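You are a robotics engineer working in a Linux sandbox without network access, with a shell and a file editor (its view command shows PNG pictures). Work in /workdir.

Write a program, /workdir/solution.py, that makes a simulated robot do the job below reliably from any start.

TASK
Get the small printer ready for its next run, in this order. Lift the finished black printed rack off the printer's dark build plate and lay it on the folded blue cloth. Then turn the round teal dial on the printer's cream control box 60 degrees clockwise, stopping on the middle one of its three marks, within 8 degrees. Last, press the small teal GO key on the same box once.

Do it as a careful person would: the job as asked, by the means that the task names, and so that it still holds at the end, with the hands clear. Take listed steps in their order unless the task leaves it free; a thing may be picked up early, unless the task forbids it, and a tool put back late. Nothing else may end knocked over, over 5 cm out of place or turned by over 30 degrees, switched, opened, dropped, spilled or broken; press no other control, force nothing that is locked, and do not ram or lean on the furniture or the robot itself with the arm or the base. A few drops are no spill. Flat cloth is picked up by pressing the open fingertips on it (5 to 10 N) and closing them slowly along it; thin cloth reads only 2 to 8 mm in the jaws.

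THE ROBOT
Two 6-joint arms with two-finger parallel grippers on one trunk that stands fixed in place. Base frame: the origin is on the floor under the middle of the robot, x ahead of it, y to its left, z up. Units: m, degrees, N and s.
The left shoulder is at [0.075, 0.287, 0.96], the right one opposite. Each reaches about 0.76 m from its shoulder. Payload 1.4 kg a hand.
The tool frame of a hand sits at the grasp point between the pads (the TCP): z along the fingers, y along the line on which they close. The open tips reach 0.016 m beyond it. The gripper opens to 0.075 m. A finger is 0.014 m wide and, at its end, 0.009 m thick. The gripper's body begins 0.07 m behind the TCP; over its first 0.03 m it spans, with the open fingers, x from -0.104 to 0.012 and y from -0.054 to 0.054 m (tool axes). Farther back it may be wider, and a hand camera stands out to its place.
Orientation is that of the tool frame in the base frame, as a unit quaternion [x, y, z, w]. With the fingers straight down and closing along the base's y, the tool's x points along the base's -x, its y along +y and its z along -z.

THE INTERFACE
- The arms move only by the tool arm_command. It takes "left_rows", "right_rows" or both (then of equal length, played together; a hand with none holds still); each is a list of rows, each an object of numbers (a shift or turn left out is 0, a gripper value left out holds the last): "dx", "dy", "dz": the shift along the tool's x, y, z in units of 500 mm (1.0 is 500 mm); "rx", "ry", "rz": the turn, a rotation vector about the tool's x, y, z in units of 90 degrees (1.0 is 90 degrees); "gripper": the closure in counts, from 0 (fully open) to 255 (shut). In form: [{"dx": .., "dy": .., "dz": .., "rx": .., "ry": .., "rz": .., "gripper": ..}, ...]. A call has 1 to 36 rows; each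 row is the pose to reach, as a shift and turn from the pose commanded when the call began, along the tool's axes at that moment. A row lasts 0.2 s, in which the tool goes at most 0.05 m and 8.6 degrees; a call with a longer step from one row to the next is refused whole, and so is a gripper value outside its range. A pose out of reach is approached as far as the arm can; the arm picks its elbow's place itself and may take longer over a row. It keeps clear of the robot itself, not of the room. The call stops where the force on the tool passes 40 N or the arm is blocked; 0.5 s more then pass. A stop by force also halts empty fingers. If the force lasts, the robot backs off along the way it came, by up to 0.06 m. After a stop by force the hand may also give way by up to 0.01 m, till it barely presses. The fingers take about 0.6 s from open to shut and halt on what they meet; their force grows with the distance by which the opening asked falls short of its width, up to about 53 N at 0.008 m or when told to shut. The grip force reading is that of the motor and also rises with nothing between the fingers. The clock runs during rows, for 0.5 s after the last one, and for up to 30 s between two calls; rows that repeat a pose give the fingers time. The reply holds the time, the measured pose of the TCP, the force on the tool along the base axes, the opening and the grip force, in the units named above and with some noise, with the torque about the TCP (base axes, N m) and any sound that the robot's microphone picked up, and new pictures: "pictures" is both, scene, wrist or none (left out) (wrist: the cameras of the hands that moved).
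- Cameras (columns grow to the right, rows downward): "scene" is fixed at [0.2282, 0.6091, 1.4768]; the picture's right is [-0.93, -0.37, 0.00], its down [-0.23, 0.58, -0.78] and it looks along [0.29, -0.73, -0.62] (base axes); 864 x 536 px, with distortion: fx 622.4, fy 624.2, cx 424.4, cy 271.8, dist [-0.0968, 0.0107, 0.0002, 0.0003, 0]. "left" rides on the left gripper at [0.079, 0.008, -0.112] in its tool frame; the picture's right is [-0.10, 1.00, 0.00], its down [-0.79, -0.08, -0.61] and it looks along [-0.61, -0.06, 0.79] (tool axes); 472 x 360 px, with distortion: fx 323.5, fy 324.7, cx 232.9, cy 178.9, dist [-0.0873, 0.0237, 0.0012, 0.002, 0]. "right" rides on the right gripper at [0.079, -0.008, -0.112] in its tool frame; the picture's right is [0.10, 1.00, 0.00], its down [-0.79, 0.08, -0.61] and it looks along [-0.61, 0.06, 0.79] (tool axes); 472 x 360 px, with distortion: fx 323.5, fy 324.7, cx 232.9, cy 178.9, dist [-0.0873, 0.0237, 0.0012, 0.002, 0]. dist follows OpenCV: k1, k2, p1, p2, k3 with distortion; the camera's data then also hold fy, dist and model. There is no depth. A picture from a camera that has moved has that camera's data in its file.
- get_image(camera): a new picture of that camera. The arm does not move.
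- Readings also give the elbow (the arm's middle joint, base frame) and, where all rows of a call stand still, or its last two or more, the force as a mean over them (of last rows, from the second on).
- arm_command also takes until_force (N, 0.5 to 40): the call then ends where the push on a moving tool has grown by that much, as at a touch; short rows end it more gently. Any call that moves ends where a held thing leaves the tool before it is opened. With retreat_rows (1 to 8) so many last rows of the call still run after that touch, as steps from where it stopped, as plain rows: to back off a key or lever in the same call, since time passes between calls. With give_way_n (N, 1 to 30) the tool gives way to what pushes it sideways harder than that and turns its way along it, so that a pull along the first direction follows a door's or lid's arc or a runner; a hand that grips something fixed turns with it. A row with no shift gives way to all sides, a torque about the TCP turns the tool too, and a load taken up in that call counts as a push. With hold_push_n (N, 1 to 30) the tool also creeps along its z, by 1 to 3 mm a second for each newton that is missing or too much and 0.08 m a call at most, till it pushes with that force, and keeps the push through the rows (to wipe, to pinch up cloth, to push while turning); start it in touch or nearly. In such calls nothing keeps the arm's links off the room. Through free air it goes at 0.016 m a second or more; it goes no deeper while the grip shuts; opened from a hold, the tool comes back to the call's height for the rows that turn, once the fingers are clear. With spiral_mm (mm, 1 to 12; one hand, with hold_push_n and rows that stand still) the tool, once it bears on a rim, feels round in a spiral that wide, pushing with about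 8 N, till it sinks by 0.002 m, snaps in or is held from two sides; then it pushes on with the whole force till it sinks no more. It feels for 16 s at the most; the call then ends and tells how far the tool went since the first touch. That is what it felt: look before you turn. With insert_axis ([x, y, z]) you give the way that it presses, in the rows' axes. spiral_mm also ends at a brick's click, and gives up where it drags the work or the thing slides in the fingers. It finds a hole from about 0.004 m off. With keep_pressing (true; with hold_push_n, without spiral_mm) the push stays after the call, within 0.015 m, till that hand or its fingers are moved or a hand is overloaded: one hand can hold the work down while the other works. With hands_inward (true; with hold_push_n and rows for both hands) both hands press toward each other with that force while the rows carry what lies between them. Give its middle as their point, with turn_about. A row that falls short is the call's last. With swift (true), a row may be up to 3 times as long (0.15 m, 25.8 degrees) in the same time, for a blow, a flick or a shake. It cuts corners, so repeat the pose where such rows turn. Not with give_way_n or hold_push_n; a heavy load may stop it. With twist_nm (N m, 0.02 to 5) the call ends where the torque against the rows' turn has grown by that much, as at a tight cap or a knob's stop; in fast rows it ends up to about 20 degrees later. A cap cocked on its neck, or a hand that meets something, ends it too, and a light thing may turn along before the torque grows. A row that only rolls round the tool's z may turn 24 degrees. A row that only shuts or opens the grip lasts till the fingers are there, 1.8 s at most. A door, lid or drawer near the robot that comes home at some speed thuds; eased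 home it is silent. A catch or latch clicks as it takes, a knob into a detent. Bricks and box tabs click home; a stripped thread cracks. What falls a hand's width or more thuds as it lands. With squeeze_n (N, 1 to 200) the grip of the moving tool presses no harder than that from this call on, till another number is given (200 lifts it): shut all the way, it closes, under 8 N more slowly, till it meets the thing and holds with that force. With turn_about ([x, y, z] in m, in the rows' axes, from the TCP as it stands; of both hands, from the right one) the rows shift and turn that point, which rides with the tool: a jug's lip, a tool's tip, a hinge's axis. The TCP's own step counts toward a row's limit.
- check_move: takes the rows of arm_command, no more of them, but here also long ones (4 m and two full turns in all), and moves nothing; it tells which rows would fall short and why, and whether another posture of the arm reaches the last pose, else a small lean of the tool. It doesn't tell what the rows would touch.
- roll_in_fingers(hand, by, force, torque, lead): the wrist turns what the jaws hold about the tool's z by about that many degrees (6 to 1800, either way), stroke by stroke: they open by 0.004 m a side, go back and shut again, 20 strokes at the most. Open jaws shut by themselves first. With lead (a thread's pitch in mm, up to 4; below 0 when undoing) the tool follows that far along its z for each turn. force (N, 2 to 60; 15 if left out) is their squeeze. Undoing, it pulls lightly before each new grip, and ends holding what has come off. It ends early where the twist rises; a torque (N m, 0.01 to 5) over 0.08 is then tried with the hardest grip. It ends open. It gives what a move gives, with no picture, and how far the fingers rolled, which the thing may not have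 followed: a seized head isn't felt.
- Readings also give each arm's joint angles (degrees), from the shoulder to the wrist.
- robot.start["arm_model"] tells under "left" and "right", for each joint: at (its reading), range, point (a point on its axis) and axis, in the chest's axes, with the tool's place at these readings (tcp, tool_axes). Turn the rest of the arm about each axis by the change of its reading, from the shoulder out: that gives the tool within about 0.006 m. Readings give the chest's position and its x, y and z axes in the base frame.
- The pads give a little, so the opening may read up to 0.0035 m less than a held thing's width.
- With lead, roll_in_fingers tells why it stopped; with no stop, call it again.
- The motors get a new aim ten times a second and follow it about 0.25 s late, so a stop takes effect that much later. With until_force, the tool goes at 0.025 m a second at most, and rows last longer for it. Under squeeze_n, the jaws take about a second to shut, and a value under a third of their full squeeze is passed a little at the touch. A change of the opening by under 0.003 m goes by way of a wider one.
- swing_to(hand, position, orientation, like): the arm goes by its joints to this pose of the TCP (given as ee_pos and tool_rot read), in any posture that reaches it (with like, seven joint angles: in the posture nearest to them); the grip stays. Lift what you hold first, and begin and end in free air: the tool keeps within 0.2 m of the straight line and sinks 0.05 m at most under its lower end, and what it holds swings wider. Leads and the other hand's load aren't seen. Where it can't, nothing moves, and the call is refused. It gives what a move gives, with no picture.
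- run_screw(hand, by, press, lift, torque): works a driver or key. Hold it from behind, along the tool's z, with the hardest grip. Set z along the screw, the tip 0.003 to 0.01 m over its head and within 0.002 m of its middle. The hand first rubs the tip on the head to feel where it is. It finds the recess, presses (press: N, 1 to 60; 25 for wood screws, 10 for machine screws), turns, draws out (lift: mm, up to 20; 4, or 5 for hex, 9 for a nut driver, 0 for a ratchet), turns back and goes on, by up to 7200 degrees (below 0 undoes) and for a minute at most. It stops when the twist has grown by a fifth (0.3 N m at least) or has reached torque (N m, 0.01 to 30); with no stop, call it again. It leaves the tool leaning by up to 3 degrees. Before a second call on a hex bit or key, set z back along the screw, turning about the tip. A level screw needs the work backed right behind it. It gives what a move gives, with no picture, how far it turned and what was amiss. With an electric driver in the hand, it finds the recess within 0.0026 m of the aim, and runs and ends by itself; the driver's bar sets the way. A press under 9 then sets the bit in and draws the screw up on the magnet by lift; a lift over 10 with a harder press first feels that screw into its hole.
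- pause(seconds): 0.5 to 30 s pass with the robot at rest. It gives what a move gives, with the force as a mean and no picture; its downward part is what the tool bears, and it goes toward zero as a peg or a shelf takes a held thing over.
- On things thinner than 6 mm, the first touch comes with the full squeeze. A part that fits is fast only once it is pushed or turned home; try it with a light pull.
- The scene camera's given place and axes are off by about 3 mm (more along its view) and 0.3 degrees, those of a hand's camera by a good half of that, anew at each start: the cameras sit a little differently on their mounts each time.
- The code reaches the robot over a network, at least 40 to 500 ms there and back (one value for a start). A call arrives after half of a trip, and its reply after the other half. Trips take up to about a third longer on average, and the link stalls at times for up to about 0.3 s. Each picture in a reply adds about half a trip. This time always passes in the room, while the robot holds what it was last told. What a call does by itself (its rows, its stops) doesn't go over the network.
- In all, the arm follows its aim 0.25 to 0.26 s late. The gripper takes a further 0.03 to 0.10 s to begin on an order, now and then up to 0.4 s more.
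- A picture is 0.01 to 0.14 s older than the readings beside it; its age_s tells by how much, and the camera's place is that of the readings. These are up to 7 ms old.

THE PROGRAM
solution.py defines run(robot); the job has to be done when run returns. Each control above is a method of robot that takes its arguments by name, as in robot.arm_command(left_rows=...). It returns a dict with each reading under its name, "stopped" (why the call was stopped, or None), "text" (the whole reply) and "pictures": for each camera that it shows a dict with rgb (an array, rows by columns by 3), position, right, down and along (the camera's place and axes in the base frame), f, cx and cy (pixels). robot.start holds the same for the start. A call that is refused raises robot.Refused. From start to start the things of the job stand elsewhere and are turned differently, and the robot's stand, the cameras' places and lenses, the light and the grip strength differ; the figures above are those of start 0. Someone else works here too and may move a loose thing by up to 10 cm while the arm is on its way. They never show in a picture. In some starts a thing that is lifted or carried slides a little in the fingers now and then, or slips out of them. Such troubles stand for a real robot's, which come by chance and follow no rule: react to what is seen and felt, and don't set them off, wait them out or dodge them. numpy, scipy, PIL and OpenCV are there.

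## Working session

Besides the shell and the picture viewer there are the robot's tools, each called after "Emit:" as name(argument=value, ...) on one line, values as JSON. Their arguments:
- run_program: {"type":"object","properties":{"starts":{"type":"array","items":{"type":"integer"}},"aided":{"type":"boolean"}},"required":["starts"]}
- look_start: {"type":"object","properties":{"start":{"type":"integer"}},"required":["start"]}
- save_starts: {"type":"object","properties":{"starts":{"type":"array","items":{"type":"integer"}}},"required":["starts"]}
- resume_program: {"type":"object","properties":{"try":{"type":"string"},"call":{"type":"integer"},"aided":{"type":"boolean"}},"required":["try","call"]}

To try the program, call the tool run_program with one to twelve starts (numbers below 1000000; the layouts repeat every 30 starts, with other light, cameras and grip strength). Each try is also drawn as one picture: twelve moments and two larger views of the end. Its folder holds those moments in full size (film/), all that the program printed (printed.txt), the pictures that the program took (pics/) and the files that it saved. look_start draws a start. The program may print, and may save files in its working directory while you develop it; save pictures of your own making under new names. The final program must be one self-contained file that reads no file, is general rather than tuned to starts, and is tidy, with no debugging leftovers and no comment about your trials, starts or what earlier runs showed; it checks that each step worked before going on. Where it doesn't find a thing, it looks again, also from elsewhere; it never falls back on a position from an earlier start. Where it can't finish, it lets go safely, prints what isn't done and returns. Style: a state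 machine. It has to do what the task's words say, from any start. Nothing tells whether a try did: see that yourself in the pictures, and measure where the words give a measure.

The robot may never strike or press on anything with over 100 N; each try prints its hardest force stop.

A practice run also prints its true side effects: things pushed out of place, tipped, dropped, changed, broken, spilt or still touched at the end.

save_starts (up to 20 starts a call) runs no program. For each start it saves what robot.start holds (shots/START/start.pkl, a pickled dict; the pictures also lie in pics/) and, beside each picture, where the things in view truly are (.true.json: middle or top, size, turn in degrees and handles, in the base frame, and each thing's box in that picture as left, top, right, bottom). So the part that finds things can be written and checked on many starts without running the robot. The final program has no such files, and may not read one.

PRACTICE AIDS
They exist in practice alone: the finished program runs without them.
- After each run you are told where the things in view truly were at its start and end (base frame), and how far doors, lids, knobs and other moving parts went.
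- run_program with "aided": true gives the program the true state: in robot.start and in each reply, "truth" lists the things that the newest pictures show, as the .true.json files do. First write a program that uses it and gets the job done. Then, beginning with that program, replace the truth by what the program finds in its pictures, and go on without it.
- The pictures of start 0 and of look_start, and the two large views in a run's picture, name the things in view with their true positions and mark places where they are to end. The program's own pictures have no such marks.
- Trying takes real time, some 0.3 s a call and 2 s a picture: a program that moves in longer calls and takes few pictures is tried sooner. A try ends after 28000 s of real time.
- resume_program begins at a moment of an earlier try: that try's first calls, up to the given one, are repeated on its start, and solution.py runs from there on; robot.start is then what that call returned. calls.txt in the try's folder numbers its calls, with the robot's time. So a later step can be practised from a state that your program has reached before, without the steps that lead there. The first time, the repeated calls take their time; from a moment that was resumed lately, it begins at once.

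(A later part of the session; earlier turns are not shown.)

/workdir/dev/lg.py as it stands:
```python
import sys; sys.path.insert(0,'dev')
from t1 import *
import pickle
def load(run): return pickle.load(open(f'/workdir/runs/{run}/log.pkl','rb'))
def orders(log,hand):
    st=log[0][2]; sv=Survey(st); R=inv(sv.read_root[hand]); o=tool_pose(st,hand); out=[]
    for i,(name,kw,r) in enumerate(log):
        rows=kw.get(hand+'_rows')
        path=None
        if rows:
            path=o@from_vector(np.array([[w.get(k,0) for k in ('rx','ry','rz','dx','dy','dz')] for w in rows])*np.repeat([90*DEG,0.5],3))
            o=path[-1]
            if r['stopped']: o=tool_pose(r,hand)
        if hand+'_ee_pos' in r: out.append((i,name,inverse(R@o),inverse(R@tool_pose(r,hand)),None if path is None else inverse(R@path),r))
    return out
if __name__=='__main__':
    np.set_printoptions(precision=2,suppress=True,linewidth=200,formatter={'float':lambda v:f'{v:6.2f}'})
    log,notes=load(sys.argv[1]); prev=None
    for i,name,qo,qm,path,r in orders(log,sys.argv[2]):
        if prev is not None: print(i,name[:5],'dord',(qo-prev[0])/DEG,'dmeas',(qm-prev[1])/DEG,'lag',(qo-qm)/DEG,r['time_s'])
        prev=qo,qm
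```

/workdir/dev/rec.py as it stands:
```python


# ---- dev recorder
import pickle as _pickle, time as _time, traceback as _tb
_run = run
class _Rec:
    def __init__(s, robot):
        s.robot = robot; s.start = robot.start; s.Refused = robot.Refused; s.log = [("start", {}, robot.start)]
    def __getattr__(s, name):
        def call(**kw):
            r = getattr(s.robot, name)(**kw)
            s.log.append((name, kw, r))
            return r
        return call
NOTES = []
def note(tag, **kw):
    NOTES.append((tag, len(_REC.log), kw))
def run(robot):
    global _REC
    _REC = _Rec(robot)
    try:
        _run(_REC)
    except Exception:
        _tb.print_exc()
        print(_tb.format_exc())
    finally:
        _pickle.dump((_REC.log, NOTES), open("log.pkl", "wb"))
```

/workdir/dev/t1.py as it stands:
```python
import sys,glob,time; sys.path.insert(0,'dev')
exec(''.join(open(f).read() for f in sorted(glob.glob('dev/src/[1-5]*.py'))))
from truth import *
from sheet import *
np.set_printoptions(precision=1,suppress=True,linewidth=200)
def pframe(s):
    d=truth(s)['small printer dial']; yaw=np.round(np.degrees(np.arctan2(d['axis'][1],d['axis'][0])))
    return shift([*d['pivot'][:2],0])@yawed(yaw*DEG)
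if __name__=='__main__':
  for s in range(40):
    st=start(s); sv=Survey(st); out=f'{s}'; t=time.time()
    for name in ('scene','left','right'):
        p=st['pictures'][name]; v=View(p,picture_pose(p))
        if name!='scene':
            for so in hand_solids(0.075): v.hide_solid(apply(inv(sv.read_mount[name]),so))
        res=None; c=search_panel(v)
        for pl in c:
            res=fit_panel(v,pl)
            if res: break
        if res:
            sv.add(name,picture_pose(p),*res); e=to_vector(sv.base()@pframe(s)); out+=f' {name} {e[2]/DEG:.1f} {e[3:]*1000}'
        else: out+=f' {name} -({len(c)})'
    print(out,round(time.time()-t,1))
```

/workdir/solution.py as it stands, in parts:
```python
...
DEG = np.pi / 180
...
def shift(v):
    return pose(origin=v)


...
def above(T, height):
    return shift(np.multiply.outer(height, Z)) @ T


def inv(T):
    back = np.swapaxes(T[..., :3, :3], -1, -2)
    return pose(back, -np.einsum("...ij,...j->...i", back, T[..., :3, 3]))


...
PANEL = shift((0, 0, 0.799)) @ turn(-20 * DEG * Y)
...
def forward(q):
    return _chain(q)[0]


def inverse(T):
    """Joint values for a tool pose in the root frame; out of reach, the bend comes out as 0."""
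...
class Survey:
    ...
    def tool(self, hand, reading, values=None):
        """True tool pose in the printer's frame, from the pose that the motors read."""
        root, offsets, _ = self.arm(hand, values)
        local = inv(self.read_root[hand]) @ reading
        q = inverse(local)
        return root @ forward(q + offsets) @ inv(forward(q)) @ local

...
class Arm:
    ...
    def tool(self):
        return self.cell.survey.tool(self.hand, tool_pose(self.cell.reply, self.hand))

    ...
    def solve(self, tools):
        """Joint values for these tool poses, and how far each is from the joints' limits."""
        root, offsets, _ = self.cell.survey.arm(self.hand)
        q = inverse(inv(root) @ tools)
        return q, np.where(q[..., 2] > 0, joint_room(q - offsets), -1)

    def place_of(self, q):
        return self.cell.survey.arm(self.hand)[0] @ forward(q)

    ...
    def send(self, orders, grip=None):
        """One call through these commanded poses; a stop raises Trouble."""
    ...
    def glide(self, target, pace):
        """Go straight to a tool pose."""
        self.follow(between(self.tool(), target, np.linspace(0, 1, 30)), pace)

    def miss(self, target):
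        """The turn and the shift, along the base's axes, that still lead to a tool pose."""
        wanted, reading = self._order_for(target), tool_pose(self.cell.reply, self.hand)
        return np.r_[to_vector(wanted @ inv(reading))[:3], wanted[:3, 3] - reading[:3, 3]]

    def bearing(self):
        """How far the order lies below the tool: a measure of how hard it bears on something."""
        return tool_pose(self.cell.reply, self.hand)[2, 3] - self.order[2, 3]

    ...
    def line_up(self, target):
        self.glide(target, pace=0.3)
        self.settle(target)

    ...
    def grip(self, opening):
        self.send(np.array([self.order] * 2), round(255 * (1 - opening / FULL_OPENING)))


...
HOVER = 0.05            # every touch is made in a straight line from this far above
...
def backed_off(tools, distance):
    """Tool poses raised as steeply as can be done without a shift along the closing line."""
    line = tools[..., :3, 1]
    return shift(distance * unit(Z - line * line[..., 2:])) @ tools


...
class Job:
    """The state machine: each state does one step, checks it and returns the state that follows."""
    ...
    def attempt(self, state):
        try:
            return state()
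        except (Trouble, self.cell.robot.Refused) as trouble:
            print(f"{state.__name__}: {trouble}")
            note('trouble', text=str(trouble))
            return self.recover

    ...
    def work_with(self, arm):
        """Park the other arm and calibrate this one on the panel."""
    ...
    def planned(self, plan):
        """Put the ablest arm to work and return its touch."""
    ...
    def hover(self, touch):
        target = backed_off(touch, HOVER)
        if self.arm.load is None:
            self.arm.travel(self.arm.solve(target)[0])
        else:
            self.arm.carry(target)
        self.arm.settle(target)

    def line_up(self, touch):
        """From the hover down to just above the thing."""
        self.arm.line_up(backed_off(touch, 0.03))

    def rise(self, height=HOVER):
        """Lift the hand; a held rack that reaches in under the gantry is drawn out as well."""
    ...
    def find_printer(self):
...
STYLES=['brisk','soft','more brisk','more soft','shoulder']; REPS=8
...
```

```bash
cd /workdir && cat > dev/xk8.py <<'E'


def pivoted(arm, orders, angles):
    R=arm.cell.survey.read_root[arm.hand]; local=inv(R)@orders; q0=inverse(local)
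    return R@forward(q0+np.outer(angles,np.eye(6)[1]))@inv(forward(q0))@local

def stroke(job,t,down,up):
    cell,arm=job.cell,job.arm
    c0=cell.clicks; mark=''
    if down=='straight':
        arm.line_up(above(t,0.018)); c1=cell.clicks
        while cell.clicks==c0 and arm.bearing()<0.03 and arm.miss(t)[5]<0.008:
            arm.send(above(arm.order,np.array([-0.003,-0.006])))
    else:
        q=arm.solve(t)[0]
        arm.line_up(arm.place_of(q-1.8*DEG*np.eye(6)[1])); c1=cell.clicks
        step={'pivot':0.6,'fine':0.3}[down]*DEG
        while cell.clicks==c0 and arm.bearing()<0.03 and arm.miss(t)[5]<0.008:
            arm.send(pivoted(arm,arm.order,np.array([0.5,1])*step))
    c2=cell.clicks; at=(inv(PANEL)@arm.tool()-inv(PANEL)@t)[:3,3]*1000; bear=arm.bearing()
    if up=='brisk': arm.send(above(arm.order,np.array([0.03,0.05,0.06])))
    if up=='soft': arm.send(above(arm.order,np.array([0.003,0.01,0.02,0.03,0.04,0.05])))
    if up=='pivot': arm.send(pivoted(arm,arm.order,-np.array([0.4,1.2,2.2,3.2,4.2,5])*DEG))
    if up=='flick': arm.send(pivoted(arm,arm.order,-np.array([2.5,4.5,5.5])*DEG))
    return 'P'*(c1-c0)+str(c2-c1)+'+'*(cell.clicks-c2),at,bear

def run(robot):
    job=Job(robot); cell=job.cell
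    job.find_printer(); job.work_with(job.arm)
    job.steps_done=1
    while job.steps_done==1: job.attempt(job.turn_dial)
    rng=np.random.default_rng(1)
    touch=job.planned(plan_key); arm=job.arm
    arm.grip(0); job.hover(touch)
    res={s:[] for s in STYLES}
    for rep in range(REPS):
      for style in STYLES:
        arm.trim=np.zeros(6)
        t=shift(np.r_[rng.normal(0,0.001,2),0])@touch
        try:
            arm.glide(shift(np.r_[rng.normal(0,0.006,2),0.01])@backed_off(t,HOVER),0.6)
            r,at,bear=stroke(job,t,*style)
        except Trouble as e:
            r,at,bear='STOP',None,None
            for k in range(3):
                try: job.rise(); break
                except Trouble: pass
        res[style].append(r); note('stroke',style=style,r=r,at=at,bear=bear)
    print(arm.hand,'bend',round(arm.solve(touch)[0][2]/DEG),{s[0][:2]+s[1][:2]:[r for r in res[s] if r!='1'] for s in STYLES})
E
cat > dev/bx.sh <<'E'
cd /workdir; (cat dev/src/*.py "$1"; echo "$2"; cat dev/rec.py) > solution.py; python -c "import ast;ast.parse(open(\"solution.py\").read())"
E
sh dev/bx.sh dev/xk8.py "STYLES=[('straight','brisk'),('straight','soft'),('straight','pivot'),('pivot','pivot'),('pivot','flick'),('fine','pivot')]; REPS=12"
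```

```text
(no output)
```

Emit:
run_program(starts=[494,97,120,76,118,75,11,109], aided=true)

```text
start 494: the program ran to its end; ended at 1000 s after 731 calls; force stops 1, the hardest at 40 N; side effects: none; picture: runs/051_start494/film.png
truly, at the start (base frame, m): printed tool rack middle [0.755, -0.063, 0.86], turned 45.0 degrees; folded cleaning cloth middle [0.393, 0.194, 0.77], turned 10.0 degrees; small printer dial middle [0.57, 0.017, 0.803], turned to 0.0 degrees (shut 0.0, open 120.0); go key middle [0.597, -0.023, 0.794], slid to -0.0 (shut 0.0, open 0.002); usb stick middle [0.403, 0.424, 0.764], turned -25.0 degrees
truly, at the end (base frame, m): printed tool rack middle [0.755, -0.063, 0.86], turned 45.0 degrees; folded cleaning cloth middle [0.393, 0.194, 0.77], turned 10.0 degrees; small printer dial middle [0.57, 0.017, 0.803], turned to 59.6 degrees (shut 0.0, open 120.0); go key middle [0.597, -0.023, 0.794], slid to -0.0 (shut 0.0, open 0.002); small printer type key middle [0.62, -0.004, 0.805], slid to -0.0 (shut 0.0, open 0.002); small printer bed middle [0.787, -0.071, 0.837], slid to 0.0 (shut 0.0, open 0.17); slate build plate middle [0.791, -0.073, 0.849], turned -45.0 degrees; small printer power switch middle [0.735, 0.187, 0.85], turned to 12.0 degrees (shut -12.0, open 12.0); small printer head middle [0.788, 0.073, 0.984], slid to 0.0 (shut -0.015, open 0.21); small printer beam middle [0.832, 0.057, 0.986], slid to 0.0 (shut -0.08, open 0.08); printed enclosure middle [0.385, 0.555, 0.771], turned -45.0 degrees; usb stick middle [0.403, 0.424, 0.764], turned -25.0 degrees; brass nozzle middle [0.454, 0.475, 0.769], turned -45.0 degrees; small printer feed tube middle [0.691, 0.157, 1.117]; nozzle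 dish middle [0.463, 0.484, 0.767], turned 45.0 degrees; brass nozzle middle [0.471, 0.492, 0.769], turned -45.0 degrees
truly, parts that move: small printer dial turns from 0 (shut) to 120 (open) degrees: 0 at the start, 0 to 59.9 on the way, 59.6 at the end; go key slides from 0 (shut) to 2 (open) mm: -0 at the start, -0 to 2 on the way, -0 at the end; dryer lid turns from 0 (shut) to 95 (open) degrees: -0 at the start, -0 to -0 on the way, -0 at the end; small printer spool turntable turns from 0 (shut) to 360 (open) degrees: -0 at the start, -0 to -0 on the way, -0 at the end; small printer type key slides from 0 (shut) to 2 (open) mm: -0 at the start, -0 to -0 on the way, -0 at the end; small printer head slides from -15 (shut) to 210 (open) mm: 0 at the start, 0 to 0 on the way, 0 at the end; small printer power switch turns from -12 (shut) to 12 (open) degrees: 12 at the start, 12 to 12 on the way, 12 at the end; small printer bed slides from 0 (shut) to 170 (open) mm: 0 at the start, 0 to 0 on the way, 0 at the end
right bend 28 {'stbr': [], 'stso': [], 'stpi': [], 'pipi': ['STOP', '1+', '1+'], 'pifl': ['2', '2', '2'], 'fipi': ['1+', '4+', '3', '1++']}

start 97: the program ran to its end; ended at 1172 s after 798 calls; force stops 2, the hardest at 40 N; side effects: none; picture: runs/051_start97/film.png
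truly, at the start (base frame, m): printed tool rack middle [0.755, -0.063, 0.86], turned 45.0 degrees; folded cleaning cloth middle [0.442, 0.098, 0.77], turned 132.0 degrees; small printer dial middle [0.57, 0.017, 0.803], turned to 0.0 degrees (shut 0.0, open 120.0); go key middle [0.597, -0.023, 0.794], slid to -0.0 (shut 0.0, open 0.002); small printer type key middle [0.62, -0.003, 0.805], slid to -0.0 (shut 0.0, open 0.002); usb stick middle [0.403, 0.424, 0.764], turned -25.0 degrees
truly, at the end (base frame, m): printed tool rack middle [0.755, -0.063, 0.86], turned 45.0 degrees; folded cleaning cloth middle [0.442, 0.098, 0.77], turned 132.0 degrees; small printer dial middle [0.57, 0.017, 0.803], turned to 58.2 degrees (shut 0.0, open 120.0); go key middle [0.597, -0.023, 0.794], slid to -0.0 (shut 0.0, open 0.002); small printer type key middle [0.62, -0.003, 0.805], slid to -0.0 (shut 0.0, open 0.002); small printer bed middle [0.787, -0.07, 0.837], slid to 0.0 (shut 0.0, open 0.17); slate build plate middle [0.791, -0.073, 0.849], turned -45.0 degrees; small printer head middle [0.788, 0.073, 0.984], slid to 0.0 (shut -0.015, open 0.21); art brush middle [0.246, 0.571, 0.765], turned -43.0 degrees; marker pen middle [0.251, 0.605, 0.769], turned -48.0 degrees; small printer beam middle [0.832, 0.057, 0.986], slid to 0.0 (shut -0.08, open 0.08); printed enclosure middle [0.385, 0.555, 0.771], turned -45.0 degrees; usb stick middle [0.403, 0.424, 0.764], turned -25.0 degrees; printed plaque middle [0.302, 0.634, 0.767], turned -45.0 degrees; filler tin lid middle [0.164, 0.681, 0.762], turned -20.0 degrees; dryer dial middle [0.404, 0.634, 0.784], turned to 0.0 degrees (shut 0.0, open 120.0)
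truly, parts that move: small printer dial turns from 0 (shut) to 120 (open) degrees: 0 at the start, 0 to 58.3 on the way, 58.2 at the end; go key slides from 0 (shut) to 2 (open) mm: -0 at the start, -0 to 2 on the way, -0 at the end; small printer type key slides from 0 (shut) to 2 (open) mm: -0 at the start, -0 to -0 on the way, -0 at the end; dryer dial turns from 0 (shut) to 120 (open) degrees: 0 at the start, 0 to 0 on the way, 0 at the end; dryer start key slides from 0 (shut) to 2 (open) mm: -0 at the start, -0 to -0 on the way, -0 at the end; bench scale tare button slides from 0 (shut) to 2 (open) mm: -0 at the start, -0 to -0 on the way, -0 at the end; small printer bed slides from 0 (shut) to 170 (open) mm: 0 at the start, 0 to 0 on the way, 0 at the end; small printer head slides from -15 (shut) to 210 (open) mm: 0 at the start, 0 to 0 on the way, 0 at the end
right bend 28 {'stbr': ['STOP'], 'stso': ['STOP'], 'stpi': ['1++'], 'pipi': ['1+', '2+', '1+'], 'pifl': [], 'fipi': ['1+', '1+']}

start 120: the program ran to its end; ended at 1129 s after 957 calls; force stops 1, the hardest at 40 N; side effects: none; picture: runs/051_start120/film.png
truly, at the start (base frame, m): printed tool rack middle [0.755, -0.063, 0.86], turned 45.0 degrees; folded cleaning cloth middle [0.454, 0.126, 0.77], turned -104.0 degrees; small printer dial middle [0.57, 0.017, 0.803], turned to 0.0 degrees (shut 0.0, open 120.0); go key middle [0.597, -0.023, 0.794], slid to -0.0 (shut 0.0, open 0.002); usb stick middle [0.403, 0.424, 0.764], turned -25.0 degrees; small printer feed tube middle [0.691, 0.157, 1.117]; small printer type key middle [0.62, -0.004, 0.805], slid to -0.0 (shut 0.0, open 0.002); crimson pla spool middle [0.59, 0.378, 0.81], turned -25.0 degrees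; brass nozzle middle [0.454, 0.475, 0.769], turned -45.0 degrees
truly, at the end (base frame, m): printed tool rack middle [0.755, -0.063, 0.86], turned 45.0 degrees; folded cleaning cloth middle [0.454, 0.126, 0.77], turned -104.0 degrees; small printer dial middle [0.57, 0.017, 0.803], turned to 58.6 degrees (shut 0.0, open 120.0); go key middle [0.597, -0.023, 0.794], slid to -0.0 (shut 0.0, open 0.002); small printer type key middle [0.62, -0.004, 0.805], slid to -0.0 (shut 0.0, open 0.002); small printer bed middle [0.787, -0.071, 0.837], slid to 0.0 (shut 0.0, open 0.17); slate build plate middle [0.791, -0.073, 0.849], turned -45.0 degrees; small printer head middle [0.788, 0.073, 0.984], slid to 0.0 (shut -0.015, open 0.21); art brush middle [0.246, 0.571, 0.765], turned -43.0 degrees; marker pen middle [0.251, 0.605, 0.769], turned -48.0 degrees; small printer beam middle [0.832, 0.057, 0.986], slid to 0.0 (shut -0.08, open 0.08); printed enclosure middle [0.385, 0.555, 0.771], turned -45.0 degrees; printed plaque middle [0.302, 0.634, 0.767], turned -45.0 degrees; usb stick middle [0.403, 0.424, 0.764], turned -25.0 degrees; filler tin lid middle [0.165, 0.681, 0.762], turned -20.0 degrees; brass nozzle middle [0.454, 0.475, 0.769], turned -45.0 degrees
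truly, parts that move: small printer dial turns from 0 (shut) to 120 (open) degrees: 0 at the start, 0 to 58.6 on the way, 58.6 at the end; go key slides from 0 (shut) to 2 (open) mm: -0 at the start, -0 to 2 on the way, -0 at the end; small printer type key slides from 0 (shut) to 2 (open) mm: -0 at the start, -0 to -0 on the way, -0 at the end; dryer dial turns from 0 (shut) to 120 (open) degrees: 0 at the start, 0 to 0 on the way, 0 at the end; dryer start key slides from 0 (shut) to 2 (open) mm: -0 at the start, -0 to -0 on the way, -0 at the end; small printer bed slides from 0 (shut) to 170 (open) mm: 0 at the start, 0 to 0 on the way, 0 at the end; small printer head slides from -15 (shut) to 210 (open) mm: 0 at the start, 0 to 0 on the way, 0 at the end; small printer beam slides from -80 (shut) to 80 (open) mm: 0 at the start, 0 to 0 on the way, 0 at the end
right bend 33 {'stbr': [], 'stso': [], 'stpi': [], 'pipi': ['1+'], 'pifl': [], 'fipi': ['1+', 'STOP']}

start 76: the program ran to its end; ended at 1060 s after 802 calls; force stops 1, the hardest at 40 N; side effects: none; picture: runs/051_start76/film.png
truly, at the start (base frame, m): printed tool rack middle [0.716, -0.114, 0.86], turned 141.0 degrees; folded cleaning cloth middle [0.362, 0.214, 0.77], turned -179.0 degrees; small printer dial middle [0.57, 0.017, 0.803], turned to 0.0 degrees (shut 0.0, open 120.0); go key middle [0.597, -0.023, 0.794], slid to -0.0 (shut 0.0, open 0.002); small printer type key middle [0.62, -0.003, 0.805], slid to -0.0 (shut 0.0, open 0.002); usb stick middle [0.403, 0.424, 0.764], turned -25.0 degrees; small printer feed tube middle [0.691, 0.158, 1.117]
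truly, at the end (base frame, m): printed tool rack middle [0.716, -0.114, 0.86], turned 141.0 degrees; folded cleaning cloth middle [0.362, 0.214, 0.77], turned -179.0 degrees; small printer dial middle [0.57, 0.017, 0.803], turned to 52.5 degrees (shut 0.0, open 120.0); go key middle [0.597, -0.023, 0.794], slid to -0.0 (shut 0.0, open 0.002); small printer type key middle [0.62, -0.003, 0.805], slid to -0.0 (shut 0.0, open 0.002); small printer bed middle [0.787, -0.07, 0.837], slid to 0.0 (shut 0.0, open 0.17); slate build plate middle [0.791, -0.073, 0.849], turned -45.0 degrees; small printer head middle [0.788, 0.073, 0.984], slid to 0.0 (shut -0.015, open 0.21); art brush middle [0.246, 0.571, 0.765], turned -43.0 degrees; small printer beam middle [0.832, 0.057, 0.986], slid to 0.0 (shut -0.08, open 0.08); marker pen middle [0.251, 0.605, 0.769], turned -48.0 degrees; printed enclosure middle [0.385, 0.555, 0.771], turned -45.0 degrees; usb stick middle [0.403, 0.424, 0.764], turned -25.0 degrees; printed plaque middle [0.302, 0.634, 0.767], turned -45.0 degrees; filler tin lid middle [0.164, 0.681, 0.762], turned -20.0 degrees; small printer feed tube middle [0.691, 0.158, 1.117]
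truly, parts that move: small printer dial turns from 0 (shut) to 120 (open) degrees: 0 at the start, 0 to 60.7 on the way, 52.5 at the end; go key slides from 0 (shut) to 2 (open) mm: -0 at the start, -0 to 2 on the way, -0 at the end; small printer type key slides from 0 (shut) to 2 (open) mm: -0 at the start, -0 to -0 on the way, -0 at the end; dryer dial turns from 0 (shut) to 120 (open) degrees: 0 at the start, 0 to 0 on the way, 0 at the end; dryer start key slides from 0 (shut) to 2 (open) mm: -0 at the start, -0 to -0 on the way, -0 at the end; bench scale tare button slides from 0 (shut) to 2 (open) mm: -0 at the start, -0 to -0 on the way, -0 at the end; small printer bed slides from 0 (shut) to 170 (open) mm: 0 at the start, 0 to 0 on the way, 0 at the end; small printer head slides from -15 (shut) to 210 (open) mm: 0 at the start, 0 to 0 on the way, 0 at the end
right bend 32 {'stbr': [], 'stso': [], 'stpi': ['STOP', '2'], 'pipi': ['1+'], 'pifl': [], 'fipi': ['1+']}

start 118: the program ran to its end; ended at 1132 s after 821 calls; force stops 0; side effects: none; picture: runs/051_start118/film.png
truly, at the start (base frame, m): printed tool rack middle [0.675, -0.196, 0.86], turned 4.0 degrees; folded cleaning cloth middle [0.552, 0.284, 0.77], turned -110.0 degrees; small printer dial middle [0.565, 0.109, 0.803], turned to 0.0 degrees (shut 0.0, open 120.0); go key middle [0.556, 0.061, 0.794], slid to -0.0 (shut 0.0, open 0.002); large printer cord middle [0.64, -0.339, 0.717]; slate build plate middle [0.658, -0.111, 0.849], turned -90.0 degrees; small printer bed middle [0.657, -0.106, 0.837], slid to 0.0 (shut 0.0, open 0.17); small printer type key middle [0.586, 0.059, 0.805], slid to -0.0 (shut 0.0, open 0.002); large printer type key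 middle [0.703, -0.556, 0.813], slid to -0.0 (shut 0.0, open 0.002); home key middle [0.721, -0.556, 0.822], slid to -0.0 (shut 0.0, open 0.002); large printer power switch middle [0.75, -0.523, 0.801], turned to -12.0 degrees (shut -12.0, open 12.0)
truly, at the end (base frame, m): printed tool rack middle [0.675, -0.196, 0.86], turned 4.0 degrees; folded cleaning cloth middle [0.552, 0.284, 0.77], turned -110.0 degrees; small printer dial middle [0.565, 0.109, 0.803], turned to 60.5 degrees (shut 0.0, open 120.0); go key middle [0.556, 0.061, 0.794], slid to -0.0 (shut 0.0, open 0.002); small printer type key middle [0.586, 0.059, 0.805], slid to -0.0 (shut 0.0, open 0.002); small printer bed middle [0.657, -0.106, 0.837], slid to 0.0 (shut 0.0, open 0.17); slate build plate middle [0.658, -0.111, 0.849], turned -90.0 degrees; small printer power switch middle [0.802, 0.113, 0.85], turned to 12.0 degrees (shut -12.0, open 12.0); small printer head middle [0.758, -0.006, 0.984], slid to 0.0 (shut -0.015, open 0.21); small printer beam middle [0.778, -0.048, 0.986], slid to 0.0 (shut -0.08, open 0.08); small printer feed tube middle [0.75, 0.123, 1.117]; curved print scrap middle [0.898, -0.024, 0.762], turned -90.0 degrees; crimson pla spool middle [0.835, 0.35, 0.81], turned -70.0 degrees; small printer spool turntable middle [0.835, 0.35, 0.778], turned to -0.0 degrees (shut 0.0, open 360.0); small printer head cable middle [0.789, 0.054, 1.186]; large printer cord middle [0.64, -0.339, 0.717]
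truly, parts that move: small printer dial turns from 0 (shut) to 120 (open) degrees: 0 at the start, 0 to 60.5 on the way, 60.5 at the end; go key slides from 0 (shut) to 2 (open) mm: -0 at the start, -0 to 2 on the way, -0 at the end; small printer bed slides from 0 (shut) to 170 (open) mm: 0 at the start, 0 to 0 on the way, 0 at the end; small printer type key slides from 0 (shut) to 2 (open) mm: -0 at the start, -0 to -0 on the way, -0 at the end; large printer type key slides from 0 (shut) to 2 (open) mm: -0 at the start, -0 to -0 on the way, -0 at the end; home key slides from 0 (shut) to 2 (open) mm: -0 at the start, -0 to -0 on the way, -0 at the end; large printer power switch turns from -12 (shut) to 12 (open) degrees: -12 at the start, -12 to -12 on the way, -12 at the end; small printer head slides from -15 (shut) to 210 (open) mm: 0 at the start, 0 to 0 on the way, 0 at the end
right bend 33 {'stbr': [], 'stso': [], 'stpi': ['1+', '1+', '1+', '1+'], 'pipi': [], 'pifl': ['1+', '1+'], 'fipi': []}

start 75: the program ran to its end; ended at 934 s after 781 calls; force stops 0; side effects: none; picture: runs/051_start75/film.png
truly, at the start (base frame, m): printed tool rack middle [0.79, -0.098, 0.86], turned 45.0 degrees; folded cleaning cloth middle [0.38, 0.168, 0.77], turned 43.0 degrees; small printer dial middle [0.606, -0.018, 0.803], turned to 0.0 degrees (shut 0.0, open 120.0); go key middle [0.633, -0.058, 0.794], slid to -0.0 (shut 0.0, open 0.002); usb stick middle [0.438, 0.389, 0.764], turned -25.0 degrees; small printer type key middle [0.655, -0.039, 0.805], slid to -0.0 (shut 0.0, open 0.002)
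truly, at the end (base frame, m): printed tool rack middle [0.79, -0.098, 0.86], turned 45.0 degrees; folded cleaning cloth middle [0.38, 0.168, 0.77], turned 43.0 degrees; small printer dial middle [0.606, -0.018, 0.803], turned to 58.4 degrees (shut 0.0, open 120.0); go key middle [0.633, -0.058, 0.794], slid to -0.0 (shut 0.0, open 0.002); small printer type key middle [0.655, -0.039, 0.805], slid to -0.0 (shut 0.0, open 0.002); small printer bed middle [0.823, -0.106, 0.837], slid to 0.0 (shut 0.0, open 0.17); slate build plate middle [0.827, -0.108, 0.849], turned -45.0 degrees; small printer power switch middle [0.77, 0.152, 0.85], turned to 12.0 degrees (shut -12.0, open 12.0); small printer head middle [0.823, 0.037, 0.984], slid to 0.0 (shut -0.015, open 0.21); art brush middle [0.281, 0.536, 0.765], turned -43.0 degrees; marker pen middle [0.286, 0.569, 0.769], turned -48.0 degrees; small printer beam middle [0.867, 0.022, 0.986], slid to 0.0 (shut -0.08, open 0.08); printed plaque middle [0.337, 0.599, 0.767], turned -45.0 degrees; filler tin lid middle [0.2, 0.646, 0.762], turned -20.0 degrees; printed enclosure middle [0.421, 0.52, 0.771], turned -45.0 degrees; filler tin middle [0.268, 0.672, 0.771], turned -45.0 degrees
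truly, parts that move: small printer dial turns from 0 (shut) to 120 (open) degrees: 0 at the start, 0 to 58.4 on the way, 58.4 at the end; go key slides from 0 (shut) to 2 (open) mm: -0 at the start, -0 to 2 on the way, -0 at the end; small printer type key slides from 0 (shut) to 2 (open) mm: -0 at the start, -0 to -0 on the way, -0 at the end; bench scale tare button slides from 0 (shut) to 2 (open) mm: -0 at the start, -0 to -0 on the way, -0 at the end; dryer start key slides from 0 (shut) to 2 (open) mm: -0 at the start, -0 to -0 on the way, -0 at the end; dryer dial turns from 0 (shut) to 120 (open) degrees: 0 at the start, 0 to 0 on the way, 0 at the end; dryer lid turns from 0 (shut) to 95 (open) degrees: -0 at the start, -0 to -0 on the way, -0 at the end; small printer bed slides from 0 (shut) to 170 (open) mm: 0 at the start, 0 to 0 on the way, 0 at the end
right bend 32 {'stbr': ['0', '0', '0'], 'stso': [], 'stpi': ['1+', '0'], 'pipi': [], 'pifl': [], 'fipi': []}

start 11: the program ran to its end; ended at 947 s after 773 calls; force stops 0; side effects: none; picture: runs/051_start11/film.png
truly, at the start (base frame, m): printed tool rack middle [0.719, -0.028, 0.86], turned 45.0 degrees; folded cleaning cloth middle [0.393, 0.221, 0.77], turned -43.0 degrees; small printer dial middle [0.535, 0.053, 0.803], turned to 0.0 degrees (shut 0.0, open 120.0); go key middle [0.562, 0.012, 0.794], slid to -0.0 (shut 0.0, open 0.002); small printer type key middle [0.585, 0.032, 0.805], slid to -0.0 (shut 0.0, open 0.002); small printer feed tube middle [0.655, 0.193, 1.117]
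truly, at the end (base frame, m): printed tool rack middle [0.719, -0.028, 0.86], turned 45.0 degrees; folded cleaning cloth middle [0.393, 0.221, 0.77], turned -43.0 degrees; small printer dial middle [0.535, 0.053, 0.803], turned to 60.1 degrees (shut 0.0, open 120.0); go key middle [0.562, 0.012, 0.794], slid to -0.0 (shut 0.0, open 0.002); small printer type key middle [0.585, 0.032, 0.805], slid to -0.0 (shut 0.0, open 0.002); small printer bed middle [0.752, -0.035, 0.837], slid to 0.0 (shut 0.0, open 0.17); slate build plate middle [0.756, -0.037, 0.849], turned -45.0 degrees; small printer head middle [0.752, 0.108, 0.984], slid to 0.0 (shut -0.015, open 0.21); art brush middle [0.211, 0.607, 0.765], turned -43.0 degrees; small printer beam middle [0.797, 0.092, 0.986], slid to 0.0 (shut -0.08, open 0.08); usb stick middle [0.368, 0.46, 0.764], turned -25.0 degrees; marker pen middle [0.216, 0.64, 0.769], turned -48.0 degrees; printed plaque middle [0.267, 0.67, 0.767], turned -45.0 degrees; nozzle dish middle [0.428, 0.52, 0.767], turned 45.0 degrees; small printer feed tube middle [0.655, 0.193, 1.117]; filler tin lid middle [0.129, 0.716, 0.762], turned -20.0 degrees
truly, parts that move: small printer dial turns from 0 (shut) to 120 (open) degrees: 0 at the start, 0 to 60.1 on the way, 60.1 at the end; go key slides from 0 (shut) to 2 (open) mm: -0 at the start, -0 to 2 on the way, -0 at the end; small printer type key slides from 0 (shut) to 2 (open) mm: -0 at the start, -0 to -0 on the way, -0 at the end; bench scale tare button slides from 0 (shut) to 2 (open) mm: -0 at the start, -0 to -0 on the way, -0 at the end; dryer lid turns from 0 (shut) to 95 (open) degrees: -0 at the start, -0 to -0 on the way, -0 at the end; small printer bed slides from 0 (shut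) to 170 (open) mm: 0 at the start, 0 to 0 on the way, 0 at the end; small printer head slides from -15 (shut) to 210 (open) mm: 0 at the start, 0 to 0 on the way, 0 at the end; small printer beam slides from -80 (shut) to 80 (open) mm: 0 at the start, 0 to 0 on the way, 0 at the end
right bend 36 {'stbr': [], 'stso': [], 'stpi': [], 'pipi': ['1+', '1+'], 'pifl': [], 'fipi': []}

start 109: the program ran to its end; ended at 972 s after 743 calls; force stops 0; side effects: none; picture: runs/051_start109/film.png
truly, at the start (base frame, m): printed tool rack middle [0.573, -0.253, 0.86], turned 174.0 degrees; folded cleaning cloth middle [0.493, 0.288, 0.77], turned 125.0 degrees; small printer dial middle [0.515, 0.059, 0.803], turned to 0.0 degrees (shut 0.0, open 120.0); go key middle [0.506, 0.011, 0.794], slid to -0.0 (shut 0.0, open 0.002); small printer type key middle [0.536, 0.009, 0.805], slid to -0.0 (shut 0.0, open 0.002); small printer feed tube middle [0.7, 0.073, 1.117]; large printer cord middle [0.59, -0.389, 0.717]
truly, at the end (base frame, m): printed tool rack middle [0.573, -0.253, 0.86], turned 174.0 degrees; folded cleaning cloth middle [0.493, 0.288, 0.77], turned 125.0 degrees; small printer dial middle [0.515, 0.059, 0.803], turned to 60.6 degrees (shut 0.0, open 120.0); go key middle [0.506, 0.011, 0.794], slid to -0.0 (shut 0.0, open 0.002); small printer type key middle [0.536, 0.009, 0.805], slid to -0.0 (shut 0.0, open 0.002); small printer bed middle [0.607, -0.157, 0.837], slid to 0.0 (shut 0.0, open 0.17); slate build plate middle [0.608, -0.161, 0.849], turned -90.0 degrees; small printer power switch middle [0.752, 0.062, 0.85], turned to 12.0 degrees (shut -12.0, open 12.0); small printer head middle [0.708, -0.056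, 0.984], slid to 0.0 (shut -0.015, open 0.21); small printer beam middle [0.728, -0.098, 0.986], slid to 0.0 (shut -0.08, open 0.08); small printer feed tube middle [0.7, 0.073, 1.117]; crimson pla spool middle [0.785, 0.3, 0.81], turned -70.0 degrees; small printer spool turntable middle [0.785, 0.3, 0.778], turned to -0.0 degrees (shut 0.0, open 360.0); small printer head cable middle [0.739, 0.004, 1.186]; large printer cord middle [0.59, -0.389, 0.717]
truly, parts that move: small printer dial turns from 0 (shut) to 120 (open) degrees: 0 at the start, 0 to 60.6 on the way, 60.6 at the end; go key slides from 0 (shut) to 2 (open) mm: -0 at the start, -0 to 2 on the way, -0 at the end; small printer type key slides from 0 (shut) to 2 (open) mm: -0 at the start, -0 to -0 on the way, -0 at the end; small printer bed slides from 0 (shut) to 170 (open) mm: 0 at the start, 0 to 0 on the way, 0 at the end; small printer head slides from -15 (shut) to 210 (open) mm: 0 at the start, 0 to 0 on the way, 0 at the end; small printer power switch turns from -12 (shut) to 12 (open) degrees: 12 at the start, 12 to 12 on the way, 12 at the end; small printer beam slides from -80 (shut) to 80 (open) mm: 0 at the start, 0 to 0 on the way, 0 at the end; small printer spool turntable turns from 0 (shut) to 360 (open) degrees: -0 at the start, -0 to -0 on the way, -0 at the end
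right bend 39 {'stbr': [], 'stso': [], 'stpi': [], 'pipi': ['1+'], 'pifl': ['2'], 'fipi': ['2']}
```

```bash
cd /workdir && cat > dev/t28.py <<'E'
from lg import *
import os
np.set_printoptions(precision=1,suppress=True,linewidth=200,formatter={'float':lambda v:f'{v:5.1f}'})
for d in sorted(glob.glob(f'runs/{sys.argv[1]}_start*')):
    run=os.path.basename(d); log,notes=load(run)
    S=[(i,kw) for t,i,kw in notes if t=='stroke']
    ok=np.array([np.r_[kw['at'],kw['bear']*1000] for i,kw in S if kw['r']=='1'])
    print(run,'ok mean',ok.mean(0),'sd',ok.std(0))
    for i,kw in S:
        if kw['r']!='1':
            if kw['at'] is not None: print('    ',kw['style'],kw['r'],np.r_[kw['at'],kw['bear']*1000])
            else:
                j=max(j for j in range(i) if log[j][2].get('stopped'))
                print('    ',kw['style'],kw['r'],'rows',len(log[j][1]['right_rows']),log[j][2]['stopped'][:18],[log[k][2].get('heard') for k in range(j-2,i)],'moved',(np.array(log[j][2]['right_ee_pos'])-log[j-1][2]['right_ee_pos'])*1000, 'F before',log[j-1][2]['right_wrist_force'])
E
python dev/t28.py 051; sed -n 9,45p dev/src/20_models.py
```

```text
051_start109 ok mean [  3.1   1.2   0.7  14.7] sd [  1.3   0.9   0.6   3.1]
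     ('pivot', 'flick') 2 [  3.3   0.6   0.7   7.4]
     ('pivot', 'pivot') 1+ [  2.4   0.4   1.6  12.9]
     ('fine', 'pivot') 2 [  6.2   2.0   1.5  17.5]
051_start11 ok mean [  2.9  -0.2   0.5  12.6] sd [  1.7   0.8   0.5   2.4]
     ('pivot', 'pivot') 1+ [  3.1  -0.5   1.7  11.8]
     ('pivot', 'pivot') 1+ [  4.4  -0.4   0.2  11.7]
051_start118 ok mean [  1.6   0.9  -0.8  12.2] sd [  1.2   1.0   0.8   4.7]
     ('straight', 'pivot') 1+ [  2.0  -0.7  -1.1  11.3]
     ('straight', 'pivot') 1+ [ -0.9  -0.7  -1.9  17.0]
     ('straight', 'pivot') 1+ [  1.0   0.4  -2.2  20.4]
     ('pivot', 'flick') 1+ [  0.8   1.6  -0.8  11.8]
     ('straight', 'pivot') 1+ [  1.0   0.3  -1.7  16.2]
     ('pivot', 'flick') 1+ [  0.8  -0.0  -1.5  18.8]
051_start120 ok mean [  3.3  -0.5   0.4  11.4] sd [  2.0   0.9   0.5   3.1]
     ('fine', 'pivot') 1+ [  1.9  -1.5   1.7   8.2]
     ('pivot', 'pivot') 1+ [  0.3   0.1   1.1   6.2]
     ('fine', 'pivot') STOP rows 6 stopped in row 5 ( [None, 'click', 'click, click, click, click', None] moved [ -2.1  -1.7   0.8] F before [-5.3, -3.6, 2.0]
051_start494 ok mean [  2.2  -0.4  -0.6   6.7] sd [  1.2   0.6   0.5   4.3]
     ('fine', 'pivot') 1+ [  2.6  -1.0   0.1  12.8]
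     ('pivot', 'pivot') STOP rows 6 stopped in row 3 ( [None, 'click', 'click', None] moved [  3.9   4.3   6.7] F before [-5.6, -3.5, 2.3]
     ('pivot', 'pivot') 1+ [  1.4  -0.4  -0.7   6.0]
     ('fine', 'pivot') 4+ [  5.5  -0.3   0.9   8.6]
     ('pivot', 'pivot') 1+ [  1.7  -0.5  -0.1  12.5]
     ('fine', 'pivot') 3 [  4.6  -0.7  -0.4   7.2]
     ('fine', 'pivot') 1++ [  1.5  -0.5  -0.3   6.2]
     ('pivot', 'flick') 2 [  1.5   0.1  -0.6   5.8]
     ('pivot', 'flick') 2 [  2.5   0.2  -0.5   5.0]
     ('pivot', 'flick') 2 [  0.3   1.3  -0.7   7.8]
051_start75 ok mean [  2.6  -0.7   0.9  17.1] sd [  1.2   0.7   0.5   2.0]
     ('straight', 'pivot') 1+ [  1.7  -0.3   1.4  14.8]
     ('straight', 'brisk') 0 [  7.1  -3.7  -0.8  31.5]
     ('straight', 'brisk') 0 [  6.4  -2.2  -0.5  32.8]
     ('straight', 'pivot') 0 [  6.7  -2.8  -1.1  35.4]
     ('straight', 'brisk') 0 [  5.4  -2.3  -0.3  33.8]
051_start76 ok mean [  2.9  -0.4   0.7  13.2] sd [  1.4   0.7   0.5   3.2]
     ('fine', 'pivot') 1+ [  2.7  -0.8   0.6  13.2]
     ('straight', 'pivot') STOP rows 6 stopped in row 6 ( [None, 'click', None, None] moved [ -0.7   0.1   0.9] F before [-1.7, -0.4, 4.5]
     ('pivot', 'pivot') 1+ [  0.5   0.3   1.1  14.8]
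     ('straight', 'pivot') 2 [  2.0  -0.9  -0.7  23.1]
051_start97 ok mean [  2.5  -0.5   0.4   9.5] sd [  1.4   0.6   0.5   2.6]
     ('pivot', 'pivot') 1+ [  5.3  -0.7  -0.1  16.5]
     ('straight', 'brisk') STOP rows 2 stopped in row 2 ( [None, None, 'click, click, click, click', None] moved [ -0.1  -2.2  -1.7] F before [-8.7, -4.7, 0.1]
     ('straight', 'soft') STOP rows 2 stopped in row 2 ( [None, None, 'click, click, click, click', 'click'] moved [  3.7   1.0   1.3] F before [1.7, 0.1, 1.7]
     ('fine', 'pivot') 1+ [  2.4  -0.6  -0.0   4.8]
     ('straight', 'pivot') 1++ [  1.3  -1.4   0.0   7.1]
     ('pivot', 'pivot') 2+ [  1.5  -0.9   0.1   2.3]
     ('pivot', 'pivot') 1+ [ -0.1   0.6   0.5   4.0]
     ('fine', 'pivot') 1+ [  1.2   0.4   1.1   5.4]
PANEL = shift((0, 0, 0.799)) @ turn(-20 * DEG * Y)
PANEL_MIDDLE = apply(PANEL, (0.025, -0.012, 0))
DIAL_RADIUS, DIAL_TOP, POINTER_TOP = 0.0164, 0.010, 0.011
DIAL_MIDDLE_MARK = 0.0                  # pointer angle about the panel's z; it starts at +60 degrees
GO_KEY = np.array([-0.012, -0.048, 0.0012])
PANEL_PARTS = [apply(PANEL, part) for part in (
    level(rectangle(0.04415, 0.07977, -0.05875, 0.03487), -0.0009),     # display
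    prism(circle(DIAL_RADIUS), 0.0001, DIAL_TOP),                       # dial
    prism(rectangle(-0.0165, -0.0075, -0.055, -0.041), -0.001, 0.0012),  # GO key
    prism(rectangle(0.0155, 0.0245, -0.0585, -0.0415), -0.001, 0.0012))]  # TYPE key

# The rack is a slab with five teeth. Its frame: x along it, y toward the teeth, z from its underside.
RACK_WIDTH, RACK_HEIGHT = 0.063, 0.020
RACK_SLAB = np.array([(-0.083, -0.0315), (0.070, -0.0315), (0.084, -0.013), (0.084, 0.006), (-0.083, 0.006)])
RACK_TOOTH = np.array([(-0.081, 0.006), (-0.054, 0.006), (-0.064, 0.0285), (-0.083, 0.0315)])
RACK_FACES = [level(RACK_SLAB, 0.0155)] + [level(RACK_TOOTH + (0.034 * k, 0), 0.019) for k in range(5)]
RACK_BOX = prism(rectangle(-0.084, 0.084, -0.0315, 0.0315), 0, RACK_HEIGHT)
RACK_BALLS = level(np.transpose(grid(np.linspace(-0.076, 0.076, 6), (-0.024, 0.024))), RACK_HEIGHT / 2)
UPTURN = shift(RACK_HEIGHT * Z) @ turn(np.pi * X)       # lays it on its back in the same place

CLOTH_SIDE = 0.164
CLOTH_AREA, CLOTH_STEP = (-0.18, 0.24, -0.06, 0.56), 0.002      # the part of the desk that is searched for it

# Boxes as (frame, low corner, high corner): what a fallen rack may rest on, and all that the arms keep clear of.
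CONTROL_BOX = (PANEL, (-0.034, -0.068, -0.06), (0.089, 0.044, 0.001))
SUPPORTS = [
    CONTROL_BOX,
    (PANEL, (-0.017, -0.017, 0.0), (0.017, 0.017, DIAL_TOP)),           # dial
    (pose(), (DESK_EDGE_X, -1.5, 0.62), (0.8, 1.5, DESK_Z)),            # desk
    (pose(), (PLATE[0], PLATE[2], 0.7), (0.45, PLATE[3], PLATE_Z)),     # bed and build plate
    (pose(), (0.19, -0.087, 0.7), (0.25, -0.033, 0.826)),               # motor at the foot of the gantry
]
FURNITURE = SUPPORTS + [
    (pose(), (-0.055, -0.33, 0.7), (0.0, -0.11, 0.826)),                # front of the bed's frame
    (pose(), (0.212, -0.42, 0.7), (0.40, -0.02, 1.25)),                 # gantry
    (pose(), (0.226, -0.02, 0.7), (0.40, 0.14, 1.25)),                  # power supply
    (pose(), (0.165, -0.142, 0.933), (0.23, -0.086, 1.05)),             # print head
```

```bash
cd /workdir && python - <<'E'
import sys; sys.path.insert(0,'dev')
from lg import *
np.set_printoptions(precision=2,suppress=True,linewidth=200,formatter={'float':lambda v:f'{v:6.2f}'})
log,notes=load('051_start494'); prev=None
S=[(i,kw) for t,i,kw in notes if t=='stroke']
lo,hi=S[5][0],S[8][0]
for i,name,qo,qm,path,r in orders(log,'right'):
    if lo<=i<hi and prev is not None: print(i,len(path),'dord',(qo-prev[0])[1:5]/DEG,'dmeas',(qm-prev[1])[1:5]/DEG,'lag',(qo-qm)[1:5]/DEG,r['right_wrist_force'],r.get('heard') or '')
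    prev=qo,qm
print([round(kw['bear']*1000) for i,kw in S if kw['bear']])
E
```

```text
92 4 dord [ -6.05   6.02   4.19   0.19] dmeas [ -6.41   6.45   2.93   0.08] lag [ -0.66  -0.61   1.17   0.15] [6.8, 3.5, 0.3] 
93 6 dord [  7.95  -6.43  -1.58  -0.21] dmeas [  6.34  -6.11  -0.73  -0.16] lag [  0.95  -0.94   0.32   0.10] [-6.2, -4.1, 0.5] 
94 2 dord [  0.98  -1.01   0.36   0.10] dmeas [  0.77  -0.70  -0.05   0.29] lag [  1.16  -1.25   0.73  -0.08] [-11.7, -6.3, -0.8] 
95 2 dord [  0.15   1.06  -1.22   0.00] dmeas [  0.23   0.18  -0.64  -0.14] lag [  1.08  -0.37   0.15   0.06] [3.5, 2.2, 1.2] 
96 2 dord [  0.21   0.96  -1.17   0.00] dmeas [  0.53   0.30  -0.65   0.03] lag [  0.76   0.29  -0.37   0.04] [-6.2, -2.9, 1.2] 
97 2 dord [  0.26   0.86  -1.12   0.00] dmeas [  0.22   0.92  -1.25   0.07] lag [  0.80   0.23  -0.24  -0.04] [-0.1, -0.4, 1.8] 
98 2 dord [  0.30   0.77  -1.08   0.00] dmeas [  0.35   0.12  -0.62  -0.03] lag [  0.75   0.89  -0.69  -0.00] [7.2, 3.5, 2.0] 
99 2 dord [  0.34   0.69  -1.04   0.00] dmeas [ -0.15   0.86  -0.97   0.03] lag [  1.25   0.72  -0.75  -0.03] [0.6, 0.4, 4.3] click
100 3 dord [ -0.85 -11.98  12.83  -0.00] dmeas [  0.71 -10.96  11.69   0.03] lag [ -0.32  -0.29   0.39  -0.06] [2.5, 1.4, -1.9] 
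101 3 dord [ -0.74  -1.52   1.96   0.00] dmeas [ -0.71  -0.75   1.67  -0.27] lag [ -0.35  -1.07   0.68   0.21] [-3.3, -1.6, -1.8] 
102 6 dord [  0.46   7.97  -8.49  -0.21] dmeas [ -0.48   6.94  -7.66   0.05] lag [  0.60  -0.04  -0.15  -0.05] [-4.2, -3.0, 0.7] 
103 2 dord [  0.63  -0.10  -0.12  -0.04] dmeas [  0.12   1.15  -0.78  -0.15] lag [  1.10  -1.29   0.51   0.06] [4.4, 0.4, 0.6] 
104 2 dord [  0.50  -1.24   0.66   0.10] dmeas [  0.60  -1.70   0.54   0.20] lag [  1.01  -0.83   0.62  -0.04] [5.1, 2.9, 0.6] 
105 2 dord [ -0.12   0.51   0.08  -0.10] dmeas [  0.41  -0.21   0.49  -0.01] lag [  0.48  -0.11   0.22  -0.13] [3.2, 1.5, 2.0] 
106 2 dord [  0.12   1.13  -1.25   0.00] dmeas [ -0.31   1.48  -1.42   0.02] lag [  0.90  -0.45   0.39  -0.15] [1.9, 1.2, 1.6] 
107 2 dord [  0.18   1.01  -1.19   0.00] dmeas [  0.37   0.50  -0.62  -0.01] lag [  0.71   0.07  -0.19  -0.14] [-3.5, -1.2, 1.3] 
108 2 dord [  0.23   0.91  -1.14   0.00] dmeas [  0.07   0.71  -1.19  -0.02] lag [  0.88   0.27  -0.14  -0.13] [0.3, 0.9, 0.9] 
109 2 dord [  0.28   0.81  -1.09   0.00] dmeas [  0.13   0.49  -0.72   0.06] lag [  1.03   0.59  -0.51  -0.19] [-5.7, -3.4, 2.1] 
110 2 dord [  0.33   0.72  -1.05   0.00] dmeas [ -0.09   0.53  -0.61  -0.03] lag [  1.44   0.78  -0.95  -0.15] [-0.8, -1.1, 4.0] click
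111 6 dord [ -0.94  -9.53  10.46   0.00] dmeas [  0.22  -6.40   8.12  -0.03] lag [  0.29  -2.34   1.40  -0.12] [-6.7, -3.4, -2.2] 
112 4 dord [ -8.63  11.26  -3.47  -0.09] dmeas [ -7.49   8.97  -2.20  -0.29] lag [ -0.85  -0.05   0.13   0.08] [8.1, 3.8, 0.2] 
113 6 dord [  6.86  -4.39  -2.44   0.07] dmeas [  4.99  -3.70  -2.22   0.06] lag [  1.02  -0.74  -0.09   0.09] [-12.9, -7.7, -0.7] 
114 2 dord [  1.07  -0.84  -0.04   0.09] dmeas [  0.79  -0.37  -0.49   0.11] lag [  1.29  -1.21   0.36   0.07] [-13.9, -8.7, -0.5] 
115 2 dord [  0.14   1.08  -1.23   0.00] dmeas [  0.61  -0.29  -0.47  -0.05] lag [  0.83   0.16  -0.39   0.12] [-1.7, -0.5, 1.9] 
116 2 dord [  0.20   0.97  -1.17   0.00] dmeas [  0.19   1.25  -1.62  -0.04] lag [  0.84  -0.12   0.06   0.16] [-0.4, -0.7, 2.1] 
117 2 dord [  0.25   0.87  -1.12   0.00] dmeas [  0.27   0.55  -0.92   0.09] lag [  0.82   0.20  -0.15   0.07] [-5.7, -3.1, 0.8] 
118 2 dord [  0.30   0.78  -1.08   0.00] dmeas [ -0.01   0.77  -0.93  -0.06] lag [  1.13   0.21  -0.30   0.13] [-5.1, -2.8, 3.3] click
119 6 dord [ -5.00   0.00  -0.00  -0.00] dmeas [ -2.74   0.22  -0.14  -0.00] lag [ -1.13  -0.01  -0.16   0.13] [-6.7, -2.8, -3.0] 
[12, 12, 12, 9, 15, 13, 16, 18, 12, 7, 4, 14, 9, 8, 9, 7, 8, 6, 7, 6, 6, 10, 9, 6, 6, 6, 13, 12, 7, 12, 7, 6, 5, 11, 6, 7, 6, 3, 5, 7, 6, 6, 6, -2, 6, 7, 8, -3, 1, 2, 5, 6, 5, 1, 10, 6, 1, 6, 6, 6, 7, 6, 6, 5, 4, 6, 1, -7, 3, 8, 5]
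```

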